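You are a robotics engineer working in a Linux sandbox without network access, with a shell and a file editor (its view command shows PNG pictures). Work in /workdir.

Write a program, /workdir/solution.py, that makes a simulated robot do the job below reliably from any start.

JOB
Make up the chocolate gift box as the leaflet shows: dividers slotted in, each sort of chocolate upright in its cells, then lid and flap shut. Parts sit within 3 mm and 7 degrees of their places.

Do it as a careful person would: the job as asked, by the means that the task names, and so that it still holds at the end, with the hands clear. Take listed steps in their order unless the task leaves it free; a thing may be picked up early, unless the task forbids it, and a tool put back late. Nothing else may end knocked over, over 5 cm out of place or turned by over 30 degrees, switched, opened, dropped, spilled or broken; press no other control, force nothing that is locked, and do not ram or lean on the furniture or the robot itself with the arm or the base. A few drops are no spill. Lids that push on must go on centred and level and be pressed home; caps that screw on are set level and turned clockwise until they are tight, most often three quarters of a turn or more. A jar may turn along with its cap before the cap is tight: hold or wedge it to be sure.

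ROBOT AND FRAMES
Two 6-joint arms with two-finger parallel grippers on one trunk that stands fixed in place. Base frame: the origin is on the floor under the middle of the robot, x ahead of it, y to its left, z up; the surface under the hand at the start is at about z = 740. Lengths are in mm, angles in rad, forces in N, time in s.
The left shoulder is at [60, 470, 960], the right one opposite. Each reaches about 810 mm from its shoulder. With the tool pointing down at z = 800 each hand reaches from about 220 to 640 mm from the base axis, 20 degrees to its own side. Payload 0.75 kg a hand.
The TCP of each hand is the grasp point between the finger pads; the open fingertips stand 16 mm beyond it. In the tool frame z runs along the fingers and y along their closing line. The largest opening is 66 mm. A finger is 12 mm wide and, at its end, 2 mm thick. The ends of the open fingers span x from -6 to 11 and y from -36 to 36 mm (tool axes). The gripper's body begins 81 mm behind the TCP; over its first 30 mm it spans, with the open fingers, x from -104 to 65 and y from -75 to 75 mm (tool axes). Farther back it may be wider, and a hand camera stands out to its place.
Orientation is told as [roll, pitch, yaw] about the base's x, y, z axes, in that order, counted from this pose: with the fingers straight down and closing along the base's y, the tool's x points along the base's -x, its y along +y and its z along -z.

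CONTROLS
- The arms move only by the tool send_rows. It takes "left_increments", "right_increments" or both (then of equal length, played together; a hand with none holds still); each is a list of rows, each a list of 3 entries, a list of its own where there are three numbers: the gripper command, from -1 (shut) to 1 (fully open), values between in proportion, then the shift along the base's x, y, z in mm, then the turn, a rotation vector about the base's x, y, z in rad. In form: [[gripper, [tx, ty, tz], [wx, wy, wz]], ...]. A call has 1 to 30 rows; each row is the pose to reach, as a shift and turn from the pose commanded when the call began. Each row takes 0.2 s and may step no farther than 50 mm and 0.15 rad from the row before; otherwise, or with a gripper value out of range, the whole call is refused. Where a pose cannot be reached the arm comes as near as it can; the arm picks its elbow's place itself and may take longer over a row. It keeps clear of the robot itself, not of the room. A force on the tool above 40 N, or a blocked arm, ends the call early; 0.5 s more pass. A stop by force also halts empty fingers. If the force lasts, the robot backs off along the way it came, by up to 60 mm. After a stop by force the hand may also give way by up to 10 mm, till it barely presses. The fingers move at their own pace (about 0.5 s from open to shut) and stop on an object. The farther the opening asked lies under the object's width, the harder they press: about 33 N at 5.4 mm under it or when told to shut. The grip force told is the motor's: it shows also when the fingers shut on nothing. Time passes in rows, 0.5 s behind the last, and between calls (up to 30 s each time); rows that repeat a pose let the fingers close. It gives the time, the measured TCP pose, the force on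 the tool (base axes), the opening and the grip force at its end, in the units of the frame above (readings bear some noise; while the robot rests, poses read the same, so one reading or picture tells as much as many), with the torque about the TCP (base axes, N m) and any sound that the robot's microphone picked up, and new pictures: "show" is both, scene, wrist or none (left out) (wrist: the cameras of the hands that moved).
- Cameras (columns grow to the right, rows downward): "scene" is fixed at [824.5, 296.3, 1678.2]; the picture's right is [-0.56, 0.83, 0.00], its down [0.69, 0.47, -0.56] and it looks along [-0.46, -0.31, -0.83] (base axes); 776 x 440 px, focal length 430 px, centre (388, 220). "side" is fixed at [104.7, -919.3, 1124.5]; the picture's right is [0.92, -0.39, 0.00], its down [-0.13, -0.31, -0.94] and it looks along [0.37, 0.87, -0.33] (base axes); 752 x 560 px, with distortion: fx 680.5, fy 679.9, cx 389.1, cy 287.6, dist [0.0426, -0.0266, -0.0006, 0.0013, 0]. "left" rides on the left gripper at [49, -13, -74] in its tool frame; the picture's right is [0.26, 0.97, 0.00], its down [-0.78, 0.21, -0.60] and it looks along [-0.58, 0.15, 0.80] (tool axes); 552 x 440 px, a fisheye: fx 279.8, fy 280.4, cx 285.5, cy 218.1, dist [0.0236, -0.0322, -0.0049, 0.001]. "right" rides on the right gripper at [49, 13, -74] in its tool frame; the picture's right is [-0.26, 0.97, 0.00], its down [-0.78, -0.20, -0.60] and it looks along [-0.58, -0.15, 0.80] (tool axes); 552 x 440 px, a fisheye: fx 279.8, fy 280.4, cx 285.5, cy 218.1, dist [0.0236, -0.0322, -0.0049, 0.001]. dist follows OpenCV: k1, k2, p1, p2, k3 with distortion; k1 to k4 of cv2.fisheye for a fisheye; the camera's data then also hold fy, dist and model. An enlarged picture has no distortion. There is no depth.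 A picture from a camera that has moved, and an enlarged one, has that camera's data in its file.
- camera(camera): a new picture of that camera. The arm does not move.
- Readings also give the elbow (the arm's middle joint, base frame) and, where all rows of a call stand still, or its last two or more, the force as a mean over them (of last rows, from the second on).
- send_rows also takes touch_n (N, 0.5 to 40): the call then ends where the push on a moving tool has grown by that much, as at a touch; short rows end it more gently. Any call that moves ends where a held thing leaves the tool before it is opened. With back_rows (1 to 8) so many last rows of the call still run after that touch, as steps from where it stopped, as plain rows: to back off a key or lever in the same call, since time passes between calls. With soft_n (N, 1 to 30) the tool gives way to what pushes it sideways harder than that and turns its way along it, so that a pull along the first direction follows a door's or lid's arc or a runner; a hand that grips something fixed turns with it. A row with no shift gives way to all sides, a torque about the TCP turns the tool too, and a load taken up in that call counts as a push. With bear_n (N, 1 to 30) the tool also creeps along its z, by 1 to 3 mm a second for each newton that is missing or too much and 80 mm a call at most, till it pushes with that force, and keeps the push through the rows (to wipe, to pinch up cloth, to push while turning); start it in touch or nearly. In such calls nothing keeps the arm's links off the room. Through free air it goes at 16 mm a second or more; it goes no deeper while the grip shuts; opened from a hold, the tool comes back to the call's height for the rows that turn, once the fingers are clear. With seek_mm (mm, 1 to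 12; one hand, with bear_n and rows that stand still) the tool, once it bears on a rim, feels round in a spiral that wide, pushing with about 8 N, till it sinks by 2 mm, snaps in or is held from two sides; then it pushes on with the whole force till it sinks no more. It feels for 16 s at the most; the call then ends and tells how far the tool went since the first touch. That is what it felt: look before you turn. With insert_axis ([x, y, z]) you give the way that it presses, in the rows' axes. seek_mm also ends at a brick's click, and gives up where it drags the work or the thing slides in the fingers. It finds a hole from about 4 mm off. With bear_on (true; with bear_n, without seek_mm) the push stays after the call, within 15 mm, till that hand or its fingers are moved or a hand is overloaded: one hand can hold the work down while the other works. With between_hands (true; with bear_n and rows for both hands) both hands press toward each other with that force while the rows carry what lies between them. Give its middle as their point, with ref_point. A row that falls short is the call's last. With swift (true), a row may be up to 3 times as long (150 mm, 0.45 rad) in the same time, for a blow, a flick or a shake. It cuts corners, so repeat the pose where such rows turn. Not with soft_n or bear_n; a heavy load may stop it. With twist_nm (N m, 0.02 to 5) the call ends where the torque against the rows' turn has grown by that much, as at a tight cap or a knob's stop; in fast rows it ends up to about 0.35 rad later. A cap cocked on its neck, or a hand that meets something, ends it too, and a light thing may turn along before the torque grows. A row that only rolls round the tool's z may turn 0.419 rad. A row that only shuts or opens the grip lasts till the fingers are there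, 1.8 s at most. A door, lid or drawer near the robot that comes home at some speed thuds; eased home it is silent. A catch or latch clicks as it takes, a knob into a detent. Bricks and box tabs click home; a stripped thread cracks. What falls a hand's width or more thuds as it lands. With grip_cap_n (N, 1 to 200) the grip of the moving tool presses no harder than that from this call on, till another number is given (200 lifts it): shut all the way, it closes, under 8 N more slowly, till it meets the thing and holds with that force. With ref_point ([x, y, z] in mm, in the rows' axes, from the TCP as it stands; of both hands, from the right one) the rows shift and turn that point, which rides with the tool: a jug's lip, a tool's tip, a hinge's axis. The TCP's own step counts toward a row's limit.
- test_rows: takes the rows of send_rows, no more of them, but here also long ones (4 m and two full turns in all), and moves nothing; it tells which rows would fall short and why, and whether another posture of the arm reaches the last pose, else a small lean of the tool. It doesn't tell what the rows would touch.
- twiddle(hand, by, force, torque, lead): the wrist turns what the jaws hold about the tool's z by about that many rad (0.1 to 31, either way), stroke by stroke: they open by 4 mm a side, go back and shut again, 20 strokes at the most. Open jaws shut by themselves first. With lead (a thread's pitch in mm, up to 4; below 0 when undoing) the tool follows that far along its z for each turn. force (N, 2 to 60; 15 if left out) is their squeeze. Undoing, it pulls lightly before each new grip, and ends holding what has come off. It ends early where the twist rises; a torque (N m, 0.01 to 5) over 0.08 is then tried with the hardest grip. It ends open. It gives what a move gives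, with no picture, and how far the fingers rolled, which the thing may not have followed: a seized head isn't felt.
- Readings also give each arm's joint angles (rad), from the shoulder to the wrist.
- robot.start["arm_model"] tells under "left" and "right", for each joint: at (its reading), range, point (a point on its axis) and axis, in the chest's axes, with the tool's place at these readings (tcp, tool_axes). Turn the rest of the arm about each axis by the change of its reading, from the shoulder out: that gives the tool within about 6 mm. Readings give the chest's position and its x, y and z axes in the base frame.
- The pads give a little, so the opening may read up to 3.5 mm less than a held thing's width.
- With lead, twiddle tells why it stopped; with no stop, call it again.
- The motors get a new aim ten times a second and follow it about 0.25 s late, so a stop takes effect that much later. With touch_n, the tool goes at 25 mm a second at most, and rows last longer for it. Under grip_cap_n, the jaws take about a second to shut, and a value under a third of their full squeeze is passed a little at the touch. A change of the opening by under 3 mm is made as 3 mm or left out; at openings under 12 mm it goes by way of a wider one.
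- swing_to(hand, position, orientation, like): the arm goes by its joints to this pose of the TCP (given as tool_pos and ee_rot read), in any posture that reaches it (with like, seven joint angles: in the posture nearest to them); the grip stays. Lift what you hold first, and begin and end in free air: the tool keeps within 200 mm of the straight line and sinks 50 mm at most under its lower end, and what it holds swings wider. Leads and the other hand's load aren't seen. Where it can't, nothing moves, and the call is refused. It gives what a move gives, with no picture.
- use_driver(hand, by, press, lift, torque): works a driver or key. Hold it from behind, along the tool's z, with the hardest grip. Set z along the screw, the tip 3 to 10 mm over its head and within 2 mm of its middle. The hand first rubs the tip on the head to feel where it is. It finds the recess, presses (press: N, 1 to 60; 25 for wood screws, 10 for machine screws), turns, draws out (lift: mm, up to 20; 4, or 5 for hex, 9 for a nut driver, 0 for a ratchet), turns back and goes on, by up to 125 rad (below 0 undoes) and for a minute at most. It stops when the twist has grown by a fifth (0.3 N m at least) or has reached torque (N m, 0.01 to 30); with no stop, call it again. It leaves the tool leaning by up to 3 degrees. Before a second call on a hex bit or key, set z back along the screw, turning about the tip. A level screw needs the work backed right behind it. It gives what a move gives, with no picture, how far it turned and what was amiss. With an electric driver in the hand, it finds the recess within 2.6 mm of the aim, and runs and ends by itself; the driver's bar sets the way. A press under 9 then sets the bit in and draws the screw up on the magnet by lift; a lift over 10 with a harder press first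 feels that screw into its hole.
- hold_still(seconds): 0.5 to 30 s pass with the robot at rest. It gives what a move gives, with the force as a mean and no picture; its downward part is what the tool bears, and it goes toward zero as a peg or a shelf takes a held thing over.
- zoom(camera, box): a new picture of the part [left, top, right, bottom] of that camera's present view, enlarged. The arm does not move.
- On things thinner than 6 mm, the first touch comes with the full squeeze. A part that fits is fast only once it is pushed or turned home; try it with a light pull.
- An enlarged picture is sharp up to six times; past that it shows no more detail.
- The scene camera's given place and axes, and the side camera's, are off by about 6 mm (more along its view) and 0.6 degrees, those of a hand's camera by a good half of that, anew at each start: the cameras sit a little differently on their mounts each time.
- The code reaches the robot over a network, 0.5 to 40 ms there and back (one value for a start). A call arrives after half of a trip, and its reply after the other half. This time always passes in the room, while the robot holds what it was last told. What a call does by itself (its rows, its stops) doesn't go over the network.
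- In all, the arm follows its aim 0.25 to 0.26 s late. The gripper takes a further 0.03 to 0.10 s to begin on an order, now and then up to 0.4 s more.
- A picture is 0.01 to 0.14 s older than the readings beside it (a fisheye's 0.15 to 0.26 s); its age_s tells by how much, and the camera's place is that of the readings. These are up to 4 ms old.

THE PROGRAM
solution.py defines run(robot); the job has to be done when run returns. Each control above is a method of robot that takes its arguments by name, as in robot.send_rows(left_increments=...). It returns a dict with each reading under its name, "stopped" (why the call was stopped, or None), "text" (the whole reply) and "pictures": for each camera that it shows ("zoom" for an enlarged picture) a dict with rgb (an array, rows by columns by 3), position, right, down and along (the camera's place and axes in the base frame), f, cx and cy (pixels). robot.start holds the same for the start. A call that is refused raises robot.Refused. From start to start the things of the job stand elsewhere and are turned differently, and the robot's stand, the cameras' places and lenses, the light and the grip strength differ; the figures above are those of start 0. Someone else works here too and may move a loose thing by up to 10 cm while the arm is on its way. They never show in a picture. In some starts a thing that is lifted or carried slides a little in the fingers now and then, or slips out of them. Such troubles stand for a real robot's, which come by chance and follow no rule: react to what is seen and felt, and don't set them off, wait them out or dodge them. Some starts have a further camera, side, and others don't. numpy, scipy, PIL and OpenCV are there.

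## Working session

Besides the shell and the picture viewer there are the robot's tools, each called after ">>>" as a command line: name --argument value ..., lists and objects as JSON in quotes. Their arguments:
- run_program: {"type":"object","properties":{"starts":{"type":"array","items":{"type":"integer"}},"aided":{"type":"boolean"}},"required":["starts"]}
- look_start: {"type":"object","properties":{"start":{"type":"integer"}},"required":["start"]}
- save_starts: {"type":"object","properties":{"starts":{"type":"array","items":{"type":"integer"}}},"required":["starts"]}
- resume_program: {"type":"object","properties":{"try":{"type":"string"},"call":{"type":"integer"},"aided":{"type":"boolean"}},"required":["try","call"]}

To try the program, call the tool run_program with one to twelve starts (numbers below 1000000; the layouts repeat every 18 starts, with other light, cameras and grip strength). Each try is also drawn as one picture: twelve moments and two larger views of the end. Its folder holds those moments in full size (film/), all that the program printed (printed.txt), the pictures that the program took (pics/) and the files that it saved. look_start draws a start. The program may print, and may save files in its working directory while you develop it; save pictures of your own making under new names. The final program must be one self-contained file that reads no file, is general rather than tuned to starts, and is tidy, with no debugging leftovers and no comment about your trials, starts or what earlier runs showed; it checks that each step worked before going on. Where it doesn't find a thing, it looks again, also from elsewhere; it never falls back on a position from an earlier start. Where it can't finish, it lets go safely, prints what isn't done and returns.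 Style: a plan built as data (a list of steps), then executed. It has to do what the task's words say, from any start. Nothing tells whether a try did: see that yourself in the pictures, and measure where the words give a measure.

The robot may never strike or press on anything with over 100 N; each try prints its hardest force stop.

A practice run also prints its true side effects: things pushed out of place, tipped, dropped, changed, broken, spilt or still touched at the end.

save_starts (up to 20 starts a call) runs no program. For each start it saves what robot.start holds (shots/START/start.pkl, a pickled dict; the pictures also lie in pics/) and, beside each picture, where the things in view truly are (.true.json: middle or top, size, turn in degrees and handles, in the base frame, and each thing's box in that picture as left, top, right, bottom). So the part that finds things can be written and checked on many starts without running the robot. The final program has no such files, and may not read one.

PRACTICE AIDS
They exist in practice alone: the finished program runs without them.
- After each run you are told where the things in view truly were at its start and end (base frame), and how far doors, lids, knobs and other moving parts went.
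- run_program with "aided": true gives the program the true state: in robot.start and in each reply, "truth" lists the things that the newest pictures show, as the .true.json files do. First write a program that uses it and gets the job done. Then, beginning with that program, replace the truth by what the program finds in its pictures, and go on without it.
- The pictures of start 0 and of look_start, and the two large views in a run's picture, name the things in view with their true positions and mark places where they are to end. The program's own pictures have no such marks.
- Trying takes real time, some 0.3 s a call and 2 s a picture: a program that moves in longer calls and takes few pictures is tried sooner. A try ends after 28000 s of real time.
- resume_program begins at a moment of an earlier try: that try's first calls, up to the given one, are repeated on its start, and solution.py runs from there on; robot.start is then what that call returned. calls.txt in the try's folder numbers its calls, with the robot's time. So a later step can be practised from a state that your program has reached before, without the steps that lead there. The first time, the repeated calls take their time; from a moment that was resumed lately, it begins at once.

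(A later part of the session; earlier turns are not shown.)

```bash
cd /workdir && wc -l src/*.py && cat src/k_div.py
```

```text
    96 src/a_base.py
   175 src/b_arm.py
   167 src/c_view.py
   157 src/d_solids.py
   192 src/e_choc.py
   121 src/f_hand.py
   108 src/g_bench.py
   251 src/h_worker.py
   118 src/i_survey.py
   111 src/j_box.py
   161 src/k_div.py
   382 src/l_pack.py
   117 src/m_lid.py
    88 src/n_stock.py
    47 src/z_run.py
  2291 total


# ------------------------------------------------------------------ dividers

DIVIDER_GRIP = 13.0         # the fingertips' height over a divider's lower edge


def divider_balls(kind):
    half = DIVIDER_HALF[kind] - 3
    return balls_along([[[-half, 0, z], [half, 0, z]] for z in (3, 19)], 3, 14)


def choose_divider_grip(work, hand, slot):
    """The divider and the grip on it that suit both the place where it stands and its slot."""
    kind, place = SLOTS[slot]
    grips = np.array([grip_pose([0, 0, DIVIDER_GRIP + 4 * abs(lean)], yaw, lean)
                      for yaw in (0, np.pi) for lean in (0, -0.15, 0.15, -0.3, 0.3, -0.45, 0.45)])
    balls = hand.balls(10)
    leaning = 6 * np.arccos(-grips[:, 2, 2])
    setting = np.min([work.rate(hand, work.bench.box @ place @ flat(0, 0, 0, flip) @ grips, balls, ["hand"], ample=8)
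                      for flip in (0, np.pi)], 0)
    options = [(cost + norm(each.pose[:2, 3] - hand.shoulder[:2]) / 200, each, grip)
               for each in work.bench.dividers if each.kind == kind
               for cost, grip in zip(leaning + setting + work.rate_grips(hand, each.pose @ grips, 26, each, 2, 8), grips)]
    cost, divider, grip = min(options, key=lambda option: option[0], default=(np.inf, None, None))
    if not np.isfinite(cost):
        raise Trouble(f"no {kind} divider is within reach")
    return divider, grip


def pick_divider(work, hand, slot):
    divider, grip = choose_divider_grip(work, hand, slot)
    hand.opening = 26
    aside = unit((hand.shoulder - divider.pose[:3, 3]) @ divider.pose[:3, 1] * divider.pose[:3, 1])
    work.travel(hand, shifted(divider.pose @ grip, 62 * UP + 68 * aside))
    half = DIVIDER_HALF[divider.kind] + 15
    view = work.look(hand, carry(divider.pose, block_corners(np.array([[-half, -25, 0], [half, 25, 25]]))))
    pose, share = fit_divider(view, divider, 9)
    if share < 0.5:
        raise Trouble(f"the {divider.kind} divider isn't where it was")
    hand.move(shifted(pose @ grip, 30 * UP))
    hand.settle(shifted(pose @ grip, 16 * UP), across=1.5, along=3, tries=3)
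    for grip in (grip, shifted(grip, 3 * UP)):
        hand.settle(pose @ grip, angle=0.02)
        hand.grip(0, cap=20, rows=7)
        if hand.width < 6:
            break
        hand.grip(26, rows=5)
    else:
        work.let_go(hand, 26, 36)
        raise Trouble("the fingers closed on something thicker than a divider")
    work.bench.dividers.remove(divider)
    hand.take(divider, inv(grip), divider_balls(divider.kind))
    hand.move(shifted(hand.pose, 14 * UP), step=7, learn=False)
    hand.move(shifted(hand.pose, 30 * UP))


def fit_held_divider(work, hand, views, boxes, hold, off):
    """Fits the box in both pictures and the divider's pose in the hand: (boxes, hold, share of agreeing edges)."""
    models, poses = zip((DIVIDERS[hand.held.kind], None), *work.bench.parts())
    rigid = len(models) - 2

    def place(x):
        seen = [box @ nudge(six) for box, six in zip(boxes, x.reshape(3, 6))]
        held = inv(seen[1]) @ hand.pose @ hold @ nudge(x[12:])
        first, second = [[inv(view.pose) @ box @ pose for pose in (held, *poses[1:])] for view, box in zip(views, seen)]
        return first[:rigid] + second[:rigid] + [first, second]

    def find(placed, reach):
        return [edges for view, scene in zip(views, placed[-2:])
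                for edges in all_edges(view, list(zip(models, scene)), reach, rigid)]

    spread = np.r_[[1, 1, 1, 0.005, 0.005, 0.005], off * np.array([0.7, 0.7, 0.5, 0.002, 0.002, 0.003]),
                   off * np.array([1, 0.15, 1, 0.002, 0.01, 0.003])]
    x, _, found = fit(place, find, spread, narrowing(5 * off))
    return ([box @ nudge(six) for box, six in zip(boxes, x.reshape(3, 6))], hold @ nudge(x[12:]),
            share_agreeing(found[::rigid], place(x)[::rigid]))


def see_held_divider(work, hand, boxes, far=False):
    """Looks with both cameras and corrects the divider's pose in the hand.

    Takes and returns the box's pose as the watching and the holding arm see it. From close by the
    holding hand sees little of the box, so that pose is only refined.
    """
    if hand.width < 0.6:
        raise Trouble("the divider is not in the hand")
    views = [work.look_at_box(each) for each in (work.other(hand), hand)]
    boxes = [work.see_box(views[0], guess=boxes[0]), work.see_box(views[1], guess=boxes[1]) if far else boxes[1]]
    fits = []
    for off, swing in [(2, 0), (6, 0), (6, 0.15), (6, -0.15), (6, 0.35), (6, -0.35)][far:]:
        fits.append(fit_held_divider(work, hand, views, boxes, nudge([0, 0, TIP, 0, swing, 0]) @ shifted(hand.hold, -TIP * UP), off))
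        if fits[-1][2] > 0.75:
            break
    boxes, hold, share = max(fits, key=lambda each: each[2])
    dbg("   share", round(share, 2), len(fits))
    if share < 0.55:
        raise Trouble("the divider isn't in the hand as it should be")
    hand.hold, work.bench.box = hold, levelled(boxes[1])
    return boxes


def divider_miss(kind, place, pose):
    """How far a divider is from a place (lengthwise, sideways, and in twist at its ends), and its higher end's height."""
    near, far = carry(inv(place) @ pose, [[side * DIVIDER_HALF[kind], 0, 0] for side in (-1, 1)])
    return np.r_[(near + far)[:2], far[1] - near[1]] / 2, max(near[2], far[2])


def watch_box(work, hand):
    """Puts a hand's camera where it sees into the box from a front corner; returns the box's pose in that view."""
    box = work.bench.box
    hand.grip(OPEN)
    work.travel(hand, work.viewpoint(hand, box[:3, 3] + 25 * UP, 250, slant=0.95, azimuth=yaw_of(box) + 2.25))
    watched, work.bench.box = work.see_box(work.look_at_box(hand)), box
    return watched


def insert_divider(work, hand, slot, watched):
    """Lowers a divider past the rim, into its slots and home. Where it is caught, it is aimed anew from above."""
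    kind, place = SLOTS[slot]
    places = np.array([place, place @ flat(0, 0, 0, np.pi)])
    place = places[work.rate(hand, work.bench.box @ places @ inv(hand.hold), hand.balls()[:-len(hand.held_balls)],
                             least=-2, ample=8).argmin()]

    def goal(lift, lengthwise=0.0, sideways=0.0, twist=0.0):
        return boxes[1] @ place @ flat(lengthwise, sideways, lift, twist / DIVIDER_HALF[kind]) @ inv(hand.hold)

    boxes, drift, pushes = [watched, work.bench.box], np.zeros(3), 0
    work.travel(hand, goal(52))
    for look in range(18):
        boxes = see_held_divider(work, hand, boxes, far=look == 0)
        miss, height = divider_miss(kind, boxes[1] @ place, hand.pose @ hand.hold)
        dbg("   miss", np.r_[miss, height], six_of(hand.hold @ frame(tool_turn(0)))*[1,1,1,57,57,57], hand.width)
        hover, below = (35, 25.5) if height > 29 else (25.5, 14)
        if pushes and height < 0.9 + 0.5 * pushes:
            return work.let_go(hand, 12, 45)
        if pushes == 3:
            break
        if height < 19.5:
            pushes += 1
            lifts = np.linspace(height - 1, -2 * pushes, 12)
            hand.move(*(goal(lift, 0, 0.5 * np.sin(k * np.pi / 2)) for k, lift in enumerate(lifts)), learn=False)
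        elif height > hover + 7:
            hand.settle(goal(hover), angle=0.012)
        elif height < hover - 2.5:
            drift += 0.5 * np.clip(miss, -2.5, 2.5)
            hand.move(goal(hover + 4))
            hand.settle(goal(hover), angle=0.012)
        else:
            hand.settle(goal(hover), across=0.7, angle=0.012, tries=5)
            hand.move(goal(below, *-drift), step=4, learn=False)
    raise Trouble("the divider doesn't go home in its slots")


def seat_divider(work, slot):
    hand = work.left
    watched = watch_box(work, work.right)
    if hand.held is None:
        pick_divider(work, hand, slot)
    insert_divider(work, hand, slot, watched)
    work.bench.seated.append(slot)
```

```bash
cd /workdir && cat src/h_worker.py
```

```text
# ------------------------------------------------------------------ moving and looking

LOOKING_TURNS = np.array([tool_turn(yaw, pitch) for yaw in np.radians(np.arange(0, 360, 15))
                          for pitch in np.arange(-1.0, 1.01, 0.1)])


class Worker:
    """Both hands, and what they know of the table."""

    def __init__(self, robot):
        self.left, self.right = self.hands = Hand(robot, "left"), Hand(robot, "right")
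        self.bench = Bench()

    def other(self, hand):
        return self.right if hand is self.left else self.left

    def obstacles(self, hand, without=()):
        other = self.other(hand)
        wide = other.width / 2 + 32
        blocks = [] if "hand" in without else [*BODY_BLOCKS, np.array([[-23, -wide, -80], [21, wide, TIP]])]
        return self.bench.obstacles(without) + [(other.pose, block, False) for block in blocks]

    def rate(self, hand, poses, balls, without=(), least=2.0, ample=12.0):
        """The cost of tool poses: low with room for the joints and the gripper, endless without."""
        cost = np.full(len(poses), np.inf)
        q = hand.joints_for(poses)
        slack = np.minimum(q - JOINT_LOW, JOINT_HIGH - q)
        able = np.flatnonzero(slack.min(1) > 0)
        if len(able):
            gap = clearance(self.obstacles(hand, without), poses[able], balls)
            tight = np.maximum(1 - slack[able] / [0.2, 0.15, 0.4, 0.2, 0.2, 0.2], 0) ** 2
            cramped = np.maximum((ample - gap) / (ample - least), 0) ** 2
            cost[able] = np.where(gap >= least, 2 * tight.sum(1) + 3 * cramped + 0.1 * abs(q[able, 5]), np.inf)
        return cost

    def rate_grips(self, hand, tools, opening, thing, least, ample):
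        """The cost of poses for gripping or setting down a thing, the room to draw back and to rise counted in."""
        without, balls = [thing, "hand"], gripper_balls(opening + 10)
        cost = self.rate(hand, tools, gripper_balls(opening), without, least, ample)
        able = np.isfinite(cost)
        if able.any():
            gaps = [clearance(self.obstacles(hand, without), poses, balls[balls[:, 2] < -10])
                    for poses in (tools[able] @ flat(0, 0, -42), shifted(tools[able], 30 * UP))]
            cost[able] += np.maximum(3 - np.min(gaps, 0), 0)
        return cost

    def raised(self, hand, pose, height):
        """Joints for a pose lifted to a height, and drawn in as far as the arm's reach asks."""
        pose = shifted(pose, UP * max(height - pose[2, 3], 0))
        wrist = pose[:3, 3] - HAND * pose[:3, 2] - hand.shoulder
        excess = max(norm(wrist[:2]) - np.sqrt(575 ** 2 - wrist[2] ** 2), 0)
        return np.clip(hand.joints_for(shifted(pose, -excess * unit(wrist * [1, 1, 0]))), JOINT_LOW, JOINT_HIGH)

    def routes(self, hand, goal):
        """Ways to a goal as joint paths: plain ones first, the shortest ahead, then ones by chance places."""
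        def path_through(stops):
            path = [hand.joints]
            for stop in stops + [hand.joints_for(goal)]:
                a, count = path[-1], int(np.ceil(abs((stop - path[-1]) * [23, 23, 19, 10.5, 10.5, 8.4]).max() - 0.01))
                path += [a + (stop - a) * k / count for k in range(1, count + 1)]

        start, front = hand.pose, frame(tool_turn(-0.7 * hand.side), [270, 230 * hand.side, 0])
        plain = [path_through([])]
        for height in (815, 850, 900, 960, 1010):
            first, middle, last = (self.raised(hand, pose, max(height, 850 * (pose is front))) for pose in (start, front, goal))
            middle[5] = (first[5] + last[5]) / 2
            plain += [path_through([first, last]), path_through([first, middle, last])]
        yield from sorted(plain, key=len)
        chance = np.random.default_rng(0)
        for _ in range(120):
            ends = [shifted(pose, chance.normal([0, 0, 35], [40, 40, 15])) for pose in (start, goal)]
            heights = 0, chance.uniform(820, 1000)
            yield path_through([self.raised(hand, ends[k], heights[level]) for k, level in ((0, 0), (0, 1), (1, 1), (1, 0))])

    def travel(self, hand, goal, without=(), margin=14.0):
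        """Takes the first way that keeps clear of everything known, or else the clearest."""
        obstacles, balls = self.obstacles(hand, without), hand.balls()
        if hand.adrift and clearance(obstacles, hand.pose[None], balls)[0] > 10:
            hand.anchor()
        best, least = None, np.inf
        for tried, path in enumerate(self.routes(hand, goal)):
            if least < 2 or least < 6 and tried > 10:
                break
            fine = np.vstack([path[:1]] + [a + (b - a) * [[1 / 3], [2 / 3], [1]] for a, b in zip(path, path[1:])])
            poses = hand.pose_at(fine)
            gaps = clearance(obstacles, poses, balls)
            run = np.r_[0, np.cumsum(norm(np.diff(poses[:, :3, 3], axis=0), axis=1))]
            short = (np.minimum(margin, np.minimum(gaps[0] + run / 8, gaps[-1] + (run[-1] - run) / 8)) - gaps).max()
            if short < least:
                best, least = path, short
        if least > margin - 4:
            raise Trouble(f"the {hand.name} hand has no clear way")
        if len(best) > 1:
            hand.follow(best[1:])

    def backed_off(self, hand, pose, distance):
        """A pose drawn back along the fingers, or straight up where the arm can't do that."""
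        back = pose @ flat(0, 0, -distance)
        return back if hand.slack(back) > -0.02 else hand.pose_at(self.raised(hand, pose, pose[2, 3] + distance))

    def let_go(self, hand, opening, lift):
        hand.grip(opening, rows=5)
        hand.take(None)
        hand.move(shifted(hand.pose, 14 * UP), shifted(hand.pose, lift * UP), step=8)

    def park(self, hand):
        goal = frame(tool_turn(0.1 * hand.side), [300, 480 * hand.side, 940])
        if norm((hand.pose - goal)[:3, 3]) > 60:
            self.travel(hand, goal)

    def viewpoint(self, hand, point, distance, slant=0.0, azimuth=None, roll=0.0):
        """A tool pose that sees a point past the fingers, as near to the wanted direction as can be."""
        if azimuth is None:
            azimuth = np.arctan2(*(point - hand.shoulder)[1::-1])
        wanted = about(2, azimuth) @ about(1, -slant) @ -UP
        turns = np.tile(LOOKING_TURNS, (3, 1, 1))
        ranges = np.repeat([distance, distance * 1.2, distance * 1.5], len(LOOKING_TURNS))
        sights = turns @ CLEAR_VIEW
        poses = frame(turns, point - sights * ranges[:, None] - turns @ hand.lens[:3, 3])
        cost = (6 * np.arccos(np.clip(sights @ wanted, -1, 1)) + 3 * (ranges / distance - 1)
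                + 0.8 * abs(wrap(hand.joints_for(poses)[:, 5] - roll)))
        cost[hand.slack(poses) <= 0] = np.inf
        few = np.argsort(cost)[:150]
        cost = cost[few] + self.rate(hand, poses[few], hand.balls(), least=12, ample=30)
        if not np.isfinite(cost.min()):
            raise Trouble(f"the {hand.name} hand finds no place to look from")
        return poses[few[cost.argmin()]]

    def look(self, hand, points):
        view = hand.look(points)
        other = self.other(hand)
        for shape in other.shapes():
            middle = shape.mean(0)
            view.hide(carry(inv(view.pose) @ other.pose, shape + 4 * np.sign(shape - middle)))
        return view

    def look_down(self, hand, point, radius, distance, **direction):
        self.travel(hand, self.viewpoint(hand, np.array(point, float), distance, **direction))
        return self.look(hand, point + block_corners(np.array([[-radius, -radius, 0], [radius, radius, 0]])))

    # -------------------------------------------------------------- seeing the box

    def look_at_box(self, hand):
        reach = np.array([[-HALF_X - 14, -HALF_Y - 14, 0], [HALF_X + 14, HALF_Y + 14, RIM + 25]])
        return self.look(hand, carry(self.bench.box, block_corners(reach)))

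    def fit_box(self, view, guess, off):
        """The box's pose as this picture shows it, and the share of its edges that agree."""
        start = inv(view.pose) @ guess
        parts = self.bench.parts()
        view = view.without([carry(guess @ each.pose, each.hull(1.5)) for each in self.bench.packed.values()]
                            + [carry(hand.pose @ hand.hold, hand.held.hull(2))
                               for hand in self.hands if hand.held not in (None, "box")])
        rigid = len(parts) - 2 * (self.bench.lid > 0)

        def place(x):
            box = start @ nudge(x)
            return [box @ pose for _, pose in parts]

        def find(poses, reach):
            return all_edges(view, [(model, pose) for (model, _), pose in zip(parts, poses)], reach, rigid)

        x, _, found = fit(place, find, [off] * 3 + [off / 200] * 3, narrowing(off * view.focal / start[2, 3].clip(80)))
        dbg('      box', [(e.agreeing(p), e.expected) for e, p in zip(found, place(x))], x * [1, 1, 1, 57, 57, 57]) if BOXLOG else 0
        walls = share_agreeing(found[:1], place(x)) if self.bench.lid else 1
        return guess @ nudge(x), min(walls + 0.15, share_agreeing(found, place(x)))

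    def search_box(self, view, around, within):
        fits = [self.fit_box(view, guess, 14) for guess in box_guesses(view, around, within)]
        return next((pose for pose, share in fits if share > 0.6), None)

    def see_box(self, view, off=6.0, guess=None):
        """The box's pose as the arm that took this picture has to aim for it."""
        guess, fits = self.bench.box if guess is None else guess, []
        for x, y, wider in ((0, 0, 1), (7, 7, 1.3), (-7, -7, 1.3), (7, -7, 1.3), (-7, 7, 1.3), (0, 0, 3)):
            fits.append(self.fit_box(view, guess @ flat(x, y, 0), off * wider))
            if fits[-1][1] > 0.8:
                break
        box, share = max(fits, key=lambda each: each[1])
        if share < 0.6:
            raise Trouble("the box isn't where it was")
        self.bench.box = levelled(box)
        return box

    def find_box(self):
        for hand, point in ((self.left, (420, 80)), (self.right, (400, 0)), (self.left, (330, 200)),
                            (self.right, (350, -150)), (self.left, (520, 150))):
            self.park(self.other(hand))
            view = self.look_down(hand, (*point, TABLE), 280, 320, slant=0.25)
            box = self.search_box(view, point, 200)
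            if box is not None:
                self.bench.box = levelled(box)
                return
        raise Trouble("the box is nowhere to be seen")

    # -------------------------------------------------------------- calibration

    def measure_fingers(self):
        for hand in self.hands:
            hand.anchor()
        for hand in self.hands:
            for x in (380, 450, 320):
                self.travel(hand, frame(tool_turn(0, -0.1), [x, 380 * hand.side, 980]))
                try:
                    hand.find_lens()
                    break
                except Trouble as trouble:
                    print(trouble)
            else:
                raise Trouble(f"the {hand.name} camera's place can't be measured")

    def calibrate(self):
        """Finds each joint's offset from views of the box in several postures; one view may be a misfit.

        The left arm looks first and last, so that it shows if the box has moved meanwhile.
        """
        postures, sightings = [(0.3, 0, 300), (0.1, 1.5, 240), (0.8, 0, 280), (0.2, -1.5, 240)], []
        self.left.doubt = self.right.doubt = 20.0
        for hand, (slant, roll, distance) in [*product([self.left], postures[:2]), *product([self.right], postures),
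                                              *product([self.left], postures[2:])]:
            self.park(self.other(hand))
            self.travel(hand, self.viewpoint(hand, self.bench.box[:3, 3], distance, slant, roll=roll))
            view = self.look(hand, self.bench.box[:3, 3] + block_corners(np.outer([-1, 1], [150, 150, 0])))
            if roll == 0 and slant < 0.5:
                hand.find_tint(view)
            box, share = self.fit_box(view, self.bench.box, 14)
            box = box if share > 0.6 else self.search_box(view, self.bench.box[:3, 3], 110)
            if box is not None:
                sightings.append((hand, hand.joints, inv(hand.pose) @ box))
                misses = self.fit_joints(sightings)
        if len(sightings) > 6 and misses.max() > 3.5:
            del sightings[misses.max(1).argmax()]
        if len(sightings) < 6 or self.fit_joints(sightings).max() > 6:
            raise Trouble("the views of the box don't agree")
        self.left.doubt = self.right.doubt = 0.0

    def fit_joints(self, sightings):
        def misses(x):
            box = inv(flat(x[0], x[1], TABLE, x[2]))
            bias = dict(zip(self.hands, x[3:].reshape(2, 6)))
            return np.array([six_of(box @ forward(hand.shoulder, joints + bias[hand]) @ seen) / ([1.5] * 3 + [0.008] * 3)
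                             for hand, joints, seen in sightings])

        start = np.r_[self.bench.box[:2, 3], yaw_of(self.bench.box), self.left.bias, self.right.bias]
        x = least_squares(lambda x: np.r_[misses(x).ravel(), x[3:] / 0.025], start, x_scale="jac").x
        self.bench.box = flat(x[0], x[1], TABLE, x[2])
        self.left.bias, self.right.bias = x[3:].reshape(2, 6)
        return abs(misses(x))
```

```bash
cd /workdir && cat src/l_pack.py
```

```text
# ------------------------------------------------------------------ packing chocolates
# A chocolate is gripped across its axis. Its lean is the angle, about the closing line, from the
# fingers' line to its axis: zero when gripped from straight above its top. One that lies or stands
# on its head is gripped with the hand leaning one way and set down with it leaning the other way.

BEARING = 13.5              # where along the tool the pads bear on a chocolate
LEANS = np.radians(np.arange(-180, 180, 7.5))
SPINS = np.radians(np.arange(0, 360, 15))
SPUN = frame(about(2, SPINS))
DROPS = (2, 3.5, 5, 6.5, 8)  # how far over a cell's floor the fingers may let go, for want of room to open in it
OFF_CENTRE = 2.1            # how far from its cell's middle a chocolate may be seen to stand
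STEP_COST = 7.0             # what one more grip is worth, against cramped poses


def chocolate_hold(lean, shallower=0.0):
    """The pose in the tool of a chocolate that is gripped with this lean."""
    rotation = about(1, np.pi - np.asarray(lean))
    height = np.interp(np.abs(lean), [0.4, 1.0, 2.0], [19.0, 17.0, 12.5])
    return frame(rotation, (BEARING + shallower) * UP - height[..., None] * rotation[..., 2])


def lean_of(hold):
    return np.arctan2(hold[0, 2], -hold[2, 2])


def askew(hold):
    return abs(hold[1, 2]) > 0.25


def free_cell(bench, chocolate):
    """A cell for this sort that holds no other chocolate, or None."""
    others = [carry(inv(bench.box), each.middle) for each in bench.chocolates if each is not chocolate]
    return next((cell for cell, (sort, place) in enumerate(CELLS) if sort == chocolate.sort and cell not in bench.packed
                 and all(abs(other - place)[:2].max() > 25 for other in others)), None)


def free_spots(work, hand, chocolate=None):
    """A few roomy places on the table or the tray where this hand can set a chocolate down and grip it anew.

    Where its cell is too far off for this hand, they are places that the other one reaches too.
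    """
    bench = work.bench
    cell = chocolate and free_cell(bench, chocolate)
    too_far = cell is not None and norm((carry(bench.box, CELLS[cell][1]) - hand.shoulder)[:2]) > 670
    supports = [(x, y, bench.supports([x, y, TABLE], 28)) for x, y in product(range(280, 521, 20), range(-420, 421, 20))]
    spots = np.array([[x, y, tops[0]] for x, y, tops in supports
                      if tops == [TABLE] or tops == [BOARD_TOP] and y < bench.box[1, 3]])
    standing = [(pose, block, is_round) for pose, block, is_round in bench.obstacles([chocolate]) if block[1, 2] > 0]
    room = np.min([distances(standing, spots + height * UP, 90.0) - spread for height, spread in ((15, 0), (70, 0), (130, 20))]
                  + [30 + distances(bench.obstacles([chocolate]), spots + 14 * UP, 90.0) + 60 * (spots[:, 2] > TABLE)], 0)
    stretch = [(norm(spots[:, :2] - each.shoulder[:2], axis=1) - 400) / 70 for each in (work.hands if too_far else [hand])]
    cost = np.square(stretch).max(0) + ((spots[:, 0] - 400) / 80) ** 2 + 0.004 * (90 - room) ** 2
    chosen, left_behind = [], [chocolate.pose[:3, 3]] if chocolate and chocolate.axis[2] > 0.7 else []
    for spot in spots[np.argsort(cost)]:
        if len(chosen) < 3 and all(norm(spot - other) > 55 for other in chosen + left_behind):
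            chosen.append(spot)
    return chosen


def ways_down(work, hand, chocolate, hold, spots):
    """The cheapest way to set down a chocolate that is held so: (cost, its pose there, its cell or None)."""
    lean, cell = lean_of(hold), free_cell(work.bench, chocolate)
    balls, ways = gripper_balls(30), [(np.inf, None, None)]

    def consider(cost, poses, cell=None):
        cost = cost + (work.rate_grips(hand, poses @ inv(hold), 34, chocolate, least=2, ample=10) if cell is None else
                       work.rate(hand, poses @ inv(hold), balls, [chocolate, "hand"], least=0.6, ample=3))
        ways.append((cost.min(), poses[cost.argmin()], cell))

    foot = np.r_[chocolate.middle[:2], carry(chocolate.pose, chocolate.hull(0))[:, 2].min()]
    for spot in spots:                  # whatever the grip, it can be set down as it stood or lay
        consider(4 * STEP_COST, flat(*spot) @ SPUN @ shifted(chocolate.pose, -foot))
    if askew(hold):
        return min(ways, key=lambda way: way[0])
    if abs(lean) < 0.55 and cell is not None:
        seen_end_on = 2.5 * np.exp(-((lean - 0.48) / 0.2) ** 2)
        drops = np.repeat(DROPS, len(SPINS))
        poses = shifted(np.tile(work.bench.box @ flat(*CELLS[cell][1]) @ SPUN, (len(DROPS), 1, 1)), np.outer(drops, UP))
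        consider(4 * lean ** 2 + seen_end_on + 0.3 * drops, poses, cell)
    for spot in spots:
        for tilt, steps in ((0, 1), (np.pi / 2, 2)):
            for short in (0, 0.2, 0.35):
                pitch = abs(lean) - tilt - short
                if abs(pitch) < 0.95 and (short == 0 or pitch > 0.45):
                    rotation = about(1, -np.sign(lean) * (tilt + short)) @ turn_onto(
                        about(1, lean - np.pi) @ hold[:3, 2], UP) @ about(1, lean - np.pi) @ hold[:3, :3]
                    lowest = (chocolate.hull(0) @ rotation.T)[:, 2].min()
                    poses = flat(*spot) @ SPUN @ frame(rotation, -10 * rotation[:, 2] * [1, 1, 0] - lowest * UP)
                    cost = STEP_COST * steps + 15 * short ** 2 + 2 * pitch ** 2
                    if tilt:
                        cost = cost + next_grip_cost(work, hand, chocolate, spot, poses[:, :3, 2], balls)
                    consider(cost, poses)
    return min(ways, key=lambda way: way[0])


def lying_turn(axis):
    """The rotation of a lying chocolate whose y axis is level."""
    return about(2, np.arctan2(axis[..., 1], axis[..., 0])) @ about(1, np.pi / 2)


def next_grip_cost(work, hand, chocolate, spot, axes, balls):
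    """For each direction in which a chocolate could lie on a spot, the cost of the grip that rights it."""
    turns = lying_turn(axes)
    poses = frame(turns, spot + RADIUS * UP - 12 * turns[..., 2])
    return np.min([work.rate(hand, poses @ flat(0, 0, 0, spin) @ inv(chocolate_hold(lean)), balls, [chocolate, "hand"], ample=6)
                   for spin in (0, np.pi) for lean in (-0.85, 0.85)], 0)


def turning_cost(hand, tools, loyalty):
    """What it costs to turn the hand to these poses. A wide turn asks for a new look, and costs the loyalty."""
    angles = np.arccos(np.clip(((tools[:, :3, :3] * hand.pose[:3, :3]).sum((1, 2)) - 1) / 2, -1, 1))
    return 0.3 * angles + loyalty * (angles > 0.28)


def plan_grip(work, chocolate, hands, loyalty=0):
    """The cheapest grip on a chocolate, its way down counted in: (cost, hand, tool pose, hold, opening)."""
    pose = chocolate.pose
    if abs(chocolate.axis[2]) < 0.7:
        across = unit(np.cross(UP, chocolate.axis))
        pose = frame(np.stack([np.cross(across, chocolate.axis), across, chocolate.axis], 1), pose[:3, 3])
    best = (np.inf,) + (None,) * 4
    for hand in hands:
        spots, onward = free_spots(work, hand, chocolate), {}
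        for opening, shallower, least, penalty in ((44, 0, 2.5, 0), (35, 0, 1, 3), (31, 1.5, 0, 8)):
            if best[0] < penalty + STEP_COST * round(np.arccos(np.clip(chocolate.axis[2], -1, 1)) / (np.pi / 2)) + 2:
                break
            holds = chocolate_hold(LEANS, shallower)
            tools = (pose @ SPUN)[None] @ inv(holds)[:, None]
            fair = (tools[..., 2, 2] < -0.52) & (abs(tools[..., 2, 1]) < 0.55)
            cost = np.full(fair.shape, np.inf)
            cost[fair] = (work.rate_grips(hand, tools[fair], opening, chocolate, least, least + 6)
                          + penalty + 8 * tools[fair][:, 2, 1] ** 2 + 3 * (1 + tools[fair][:, 2, 2])
                          + turning_cost(hand, tools[fair], loyalty))
            for k in np.flatnonzero(cost.min(1) < best[0]):
                if k not in onward:
                    onward[k] = ways_down(work, hand, chocolate, holds[k], spots)[0]
                if cost[k].min() + onward[k] < best[0]:
                    best = cost[k].min() + onward[k], hand, tools[k, cost[k].argmin()], holds[k], opening
    if best[0] < 6 * STEP_COST:
        return best
    return min(best, plan_any_grip(work, chocolate, hands, loyalty), key=lambda plan: plan[0])


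def plan_any_grip(work, chocolate, hands, loyalty):
    """A grip from any side, for a chocolate that is too hemmed in or too far off to be gripped across its axis."""
    turns = np.array([tool_turn(yaw, lean) for yaw in np.radians(np.arange(0, 360, 5)) for lean in np.linspace(-0.95, 0.95, 21)])
    along = np.minimum(abs(turns[:, :, 1] @ chocolate.axis), 1)
    widths = 2 * RADIUS * np.sqrt(1 - along ** 2) + HEIGHT[chocolate.sort] * along
    best = (np.inf,) + (None,) * 4
    for hand, opening, short in product(hands, (43, 37, 32), (0, 4, 7)):
        tools = frame(turns, chocolate.middle) @ flat(0, 0, -BEARING - short)
        cost = (work.rate_grips(hand, tools, opening, chocolate, least=0, ample=6)
                + turning_cost(hand, tools, loyalty) + 4 * STEP_COST + 0.4 * widths + 0.1 * short ** 2
                + np.where(opening > widths + 3, 30 / np.maximum(opening - widths, 3), np.inf))
        if cost.min() < best[0]:
            best = cost.min(), hand, tools[cost.argmin()], inv(tools[cost.argmin()]) @ chocolate.pose, opening
    return best


def see_chocolate(work, hand, chocolate):
    """Looks at a loose chocolate and corrects what is known of it; returns how much higher this arm sees it."""
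    view = work.look(hand, chocolate.middle + block_corners(np.outer([-1, 1], [38, 38, 12])))
    view = view.without(work.bench.covers(work.bench.box, view.pose[:3, 3], chocolate.middle))
    in_box = work.bench.in_box(chocolate.middle)
    tops = work.bench.supports(chocolate.middle, 0 if in_box else 30)
    found = identify(view, [np.r_[chocolate.middle[:2], top] for top in tops], 8 if in_box else 20, in_box)
    wanted = [sort for cell, (sort, _) in enumerate(CELLS) if cell not in work.bench.packed]
    if found is None or found.axis[2] > 0.7 and found.sort not in wanted:
        work.bench.phantoms.append(chocolate.middle)
        raise Trouble(f"the {chocolate.sort} chocolate isn't where it was")
    lowest = carry(found.pose, found.hull(0))[:, 2].min()
    rise = min((lowest - top for top in tops), key=abs) * UP
    chocolate.sort, chocolate.pose = found.sort, shifted(found.pose, -rise)
    return rise


def see_held_chocolate(hand, view):
    """Corrects the chocolate's pose in the hand."""
    if hand.width < 18:
        raise Trouble("the chocolate is not in the hand")
    if askew(hand.hold):
        return
    fits = []
    for swing in (0, 0.35, -0.35, 0.8, -0.8):
        hold = nudge([0, 0, BEARING, 0, swing, 0]) @ shifted(hand.hold, -BEARING * UP)
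        fits.append(fit_chocolate(view, Chocolate(hand.held.sort, hand.pose @ hold), [3, 0.7, 2.5, 0.01, 0.07, 0.01],
                                  hand.pose[:3, :3]))
        if fits[-1][1] > 0.8:
            break
    found, share = max(fits, key=lambda each: each[1])
    if share < 0.45:
        raise Trouble("the chocolate isn't in the hand as it should be")
    dbg("   hold", (inv(hand.pose) @ found.pose)[:3, 3] - hand.hold[:3, 3], np.degrees([lean_of(hand.hold), lean_of(inv(hand.pose) @ found.pose)]), round(share, 2), len(fits))
    hand.hold = inv(hand.pose) @ found.pose


def pick_chocolate(work, chocolate):
    """Picks a chocolate up; returns the hand and how much higher it sees things there."""
    hands = work.hands if chocolate.middle[1] > -150 else [work.right]
    tool = None
    for loyalty in (2, 12, 50, 50, 50):
        if tool is None:
            cost, hand, tool, hold, opening = plan_grip(work, chocolate, hands)
        hand = hand or work.right
        work.park(work.other(hand))
        hand.opening = 52
        work.travel(hand, work.viewpoint(hand, chocolate.middle, 170) if tool is None else work.backed_off(hand, tool, 42))
        rise, hover, planned = see_chocolate(work, hand, chocolate), hand.pose, tool
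        cost, _, tool, hold, opening = plan_grip(work, chocolate, [hand], loyalty * (planned is not None))
        dbg("   see", chocolate.sort, chocolate.middle, chocolate.axis, rise[2], round(cost, 1), tool is not None and (hand.name, np.degrees(lean_of(hold)).round(), opening, askew(hold)))
        if planned is not None and tool is not None and norm(turn_of(tool[:3, :3] @ hover[:3, :3].T)) < 0.3:
            break
    else:
        raise Trouble(f"no grip on the {chocolate.sort} chocolate can be found")
    tool = shifted(tool, rise)
    hand.opening = opening
    hand.settle(work.backed_off(hand, tool, 20), across=2.5, along=4, tries=2)
    hand.settle(tool, along=1)
    hand.grip(0, cap=5, rows=9)
    work.bench.chocolates.remove(chocolate)
    hand.take(chocolate, hold, np.array([[0, 0, 12.5, 16.0]]))
    hand.move(shifted(hand.pose, 28 * UP), step=8)
    see_held_chocolate(hand, work.look(hand, carry(hand.pose @ hold, chocolate.hull(10))))
    return hand, rise


def set_on_spot(work, hand, pose, rise):
    chocolate, tool = hand.held, shifted(pose @ inv(hand.hold), rise)
    dbg("   spot", hand.name, pose[:3, 3], pose[:3, 2])
    work.travel(hand, shifted(tool, 22 * UP))
    hand.settle(shifted(tool, 0.5 * UP), across=3, along=1.2, angle=0.05, tries=3)
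    hand.grip(hand.width + 14, rows=5)
    hand.take(None)
    posture = np.eye(3) if pose[2, 2] > 0.7 else lying_turn(pose[:3, 2])
    place = carry(pose, 10 * UP)
    chocolate.pose = resting(chocolate.sort, posture, np.r_[place[:2], work.bench.supports(place)[0]])
    work.bench.chocolates.insert(0, chocolate)
    hand.move(work.backed_off(hand, hand.pose, 30))


def release_in_cell(work, hand):
    """Opens the fingers a little and lifts them. If they wedge between the dividers, they try higher up."""
    for _ in range(3):
        width = hand.width
        hand.grip(width + 3.6, rows=6)
        if hand.width > width + 2.6:
            break
        hand.grip(width - 2, rows=6)
        hand.settle(shifted(hand.pose, 3 * UP), along=1)
    hand.take(None)
    hand.move(shifted(hand.pose, 17 * UP), step=6)
    hand.opening = 50
    hand.move(shifted(hand.pose, 29 * UP))


def set_in_cell(work, hand, pose):
    """Sets the held chocolate into a cell, unless it turns out to have moved in the fingers."""
    place, box, planned = inv(work.bench.box) @ pose, work.bench.box, hand.hold

    def goal(lift):
        return box @ shifted(place, lift * UP) @ inv(hand.hold)

    work.travel(hand, goal(38))
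    for _ in range(3):
        view = work.look_at_box(hand)
        box = work.see_box(view)
        see_held_chocolate(hand, view)
        if norm(six_of(inv(planned) @ hand.hold) * [1, 1, 1, 10, 10, 0]) > 2.5:
            return
        far = hand.error(goal(38))[0]
        hand.settle(goal(30), across=2, along=3, tries=6)
        if far < 14:
            break
    hand.move(goal(3), step=8)
    hand.settle(goal(0), across=0.7, along=1, tries=10)
    dbg("   cell", six_of(inv(box @ levelled(place, FLOOR)) @ hand.pose @ hand.hold) * [1, 1, 1, 57, 57, 57], hand.width, 'yaw', round(np.degrees(yaw_of(place))))
    release_in_cell(work, hand)


def see_in_cell(work, view, box, cell):
    """How far from a cell's middle its chocolate stands; None if none of the right sort is seen upright there."""
    sort, place = CELLS[cell]
    wanted = Chocolate(sort, box @ flat(*place))
    view = view.without(work.bench.covers(box, view.pose[:3, 3], wanted.middle))
    evidence = colour_evidence(view)
    guess = match_chocolate(view, evidence, [wanted], 6)[0][1]
    found, share = max((fit_chocolate(view, start, [3, 3, 0.1, 0.002, 0.002, 0.001], box[:3, :3], CUP_TOP + 1, reach)
                        for start, reach in ((guess, 2.5), (guess, 1.0), (wanted, 1.0))), key=lambda each: each[1])
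    score = match_chocolate(view, evidence, [found], 1)[0][0]
    offset = carry(inv(box), found.pose[:3, 3])[:2] - place[:2]
    dbg("   placed", cell, sort, offset, round(share, 2), round(score, 2), truth_near(work.left, found.middle))
    if share < 0.6 or score < 0.2 or abs(offset).max() > 7:
        return None
    rivals = [(score + 2.5 * share, found)] + rank_chocolates(view, [wanted.pose[:3, 3]], 8, in_box=True)
    likeliest = max(rivals, key=lambda rival: rival[0] + 0.35 * min(rival[1].axis[2], 0))[1]
    return offset if likeliest.axis[2] > 0.7 else None


def note_cell(bench, cell, offset):
    bench.packed.pop(cell, None)
    if offset is not None:
        bench.packed[cell] = Chocolate(CELLS[cell][0], flat(*CELLS[cell][1] + np.r_[offset, 0]))


def check_cell(work, hand, cell):
    """Looks at a cell and notes it as packed; returns the box's pose in that view and the chocolate's offset."""
    view = work.look_at_box(hand)
    sort, place = CELLS[cell]
    wanted = Chocolate(sort, work.bench.box @ flat(*place))
    box = work.see_box(view.without([carry(wanted.pose, wanted.hull(4))]))
    offset = see_in_cell(work, view, box, cell)
    note_cell(work.bench, cell, offset)
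    if offset is None:
        raise Trouble(f"the {sort} chocolate doesn't stand in its cell")
    return box, np.r_[offset, 0]


def draw_to_middle(work, cell, offset, hands):
    """Grips a chocolate by its shoulders and draws it to the middle of its cell; returns the hand."""
    bench, options = work.bench, []
    grips = np.array([grip_pose(CELLS[cell][1] + 20 * UP, spin, lean) for spin in SPINS for lean in (0, -0.15, 0.15, -0.3, 0.3)])
    for hand in hands:
        cost = sum(work.rate(hand, bench.box @ poses, gripper_balls(31), [bench.packed[cell], "hand"], least=-1.5, ample=2)
                   for poses in (shifted(grips, offset), grips))
        options.append((cost.min() + 0.6 * hands.index(hand), hand, grips[cost.argmin()]))
    cost, hand, grip = min(options, key=lambda option: option[0])
    if not np.isfinite(cost):
        raise Trouble("the fingers have no room to centre a chocolate")
    work.park(work.other(hand))
    hand.opening = 31
    work.travel(hand, bench.box @ shifted(grip, offset + 34 * UP))
    box, offset = check_cell(work, hand, cell)
    if norm(offset) > OFF_CENTRE - 0.2:
        hand.settle(box @ shifted(grip, offset + 9 * UP), across=0.8, along=2, tries=6)
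        hand.settle(box @ shifted(grip, offset), across=1, along=0.8, tries=5)
        hand.grip(0, cap=5, rows=9)
        if hand.width > 18:
            hand.settle(box @ shifted(grip, 1.5 * UP), across=0.6, along=1.2, tries=8)
        release_in_cell(work, hand)
    return hand


def settle_cell(work, hand, cell):
    """Checks a chocolate in its cell, and centres it where it stands too far out."""
    for attempt in range(5):
        offset = check_cell(work, hand, cell)[1]
        if norm(offset) < OFF_CENTRE + 0.1 * attempt:
            return
        hand = draw_to_middle(work, cell, offset, [hand, work.other(hand)])
    raise Trouble(f"the {CELLS[cell][0]} chocolate can't be centred")


def pack_chocolate(work, count):
    """Handles chocolates, strays in the box and then the easiest first, until so many are packed."""
    bench = work.bench
    for _ in range(7):
        if len(bench.packed) >= count:
            return
        if not bench.chocolates:
            raise Trouble("no loose chocolate is in sight")
        chocolate = min(bench.chocolates, key=lambda each: 3 * count_near(bench.misses, each.middle) - round(each.axis[2])
                        + norm(each.middle - bench.box[:3, 3]) / 1000 - 4 * bench.in_box(each.middle))
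        bench.misses.append(chocolate.middle)
        hand, rise = pick_chocolate(work, chocolate)
        bench.misses.pop()
        for _ in range(4):
            cost, pose, cell = ways_down(work, hand, chocolate, hand.hold, free_spots(work, hand, chocolate))
            if pose is None:
                raise Trouble("there is no place to set the chocolate down")
            if cell is None:
                set_on_spot(work, hand, pose, rise)
            else:
                set_in_cell(work, hand, pose)
            if hand.held is None:
                break
        else:
            raise Trouble("the chocolate keeps sliding in the fingers")
        if cell is not None:
            settle_cell(work, hand, cell)
    raise Trouble("a chocolate doesn't come to stand in its cell")
```

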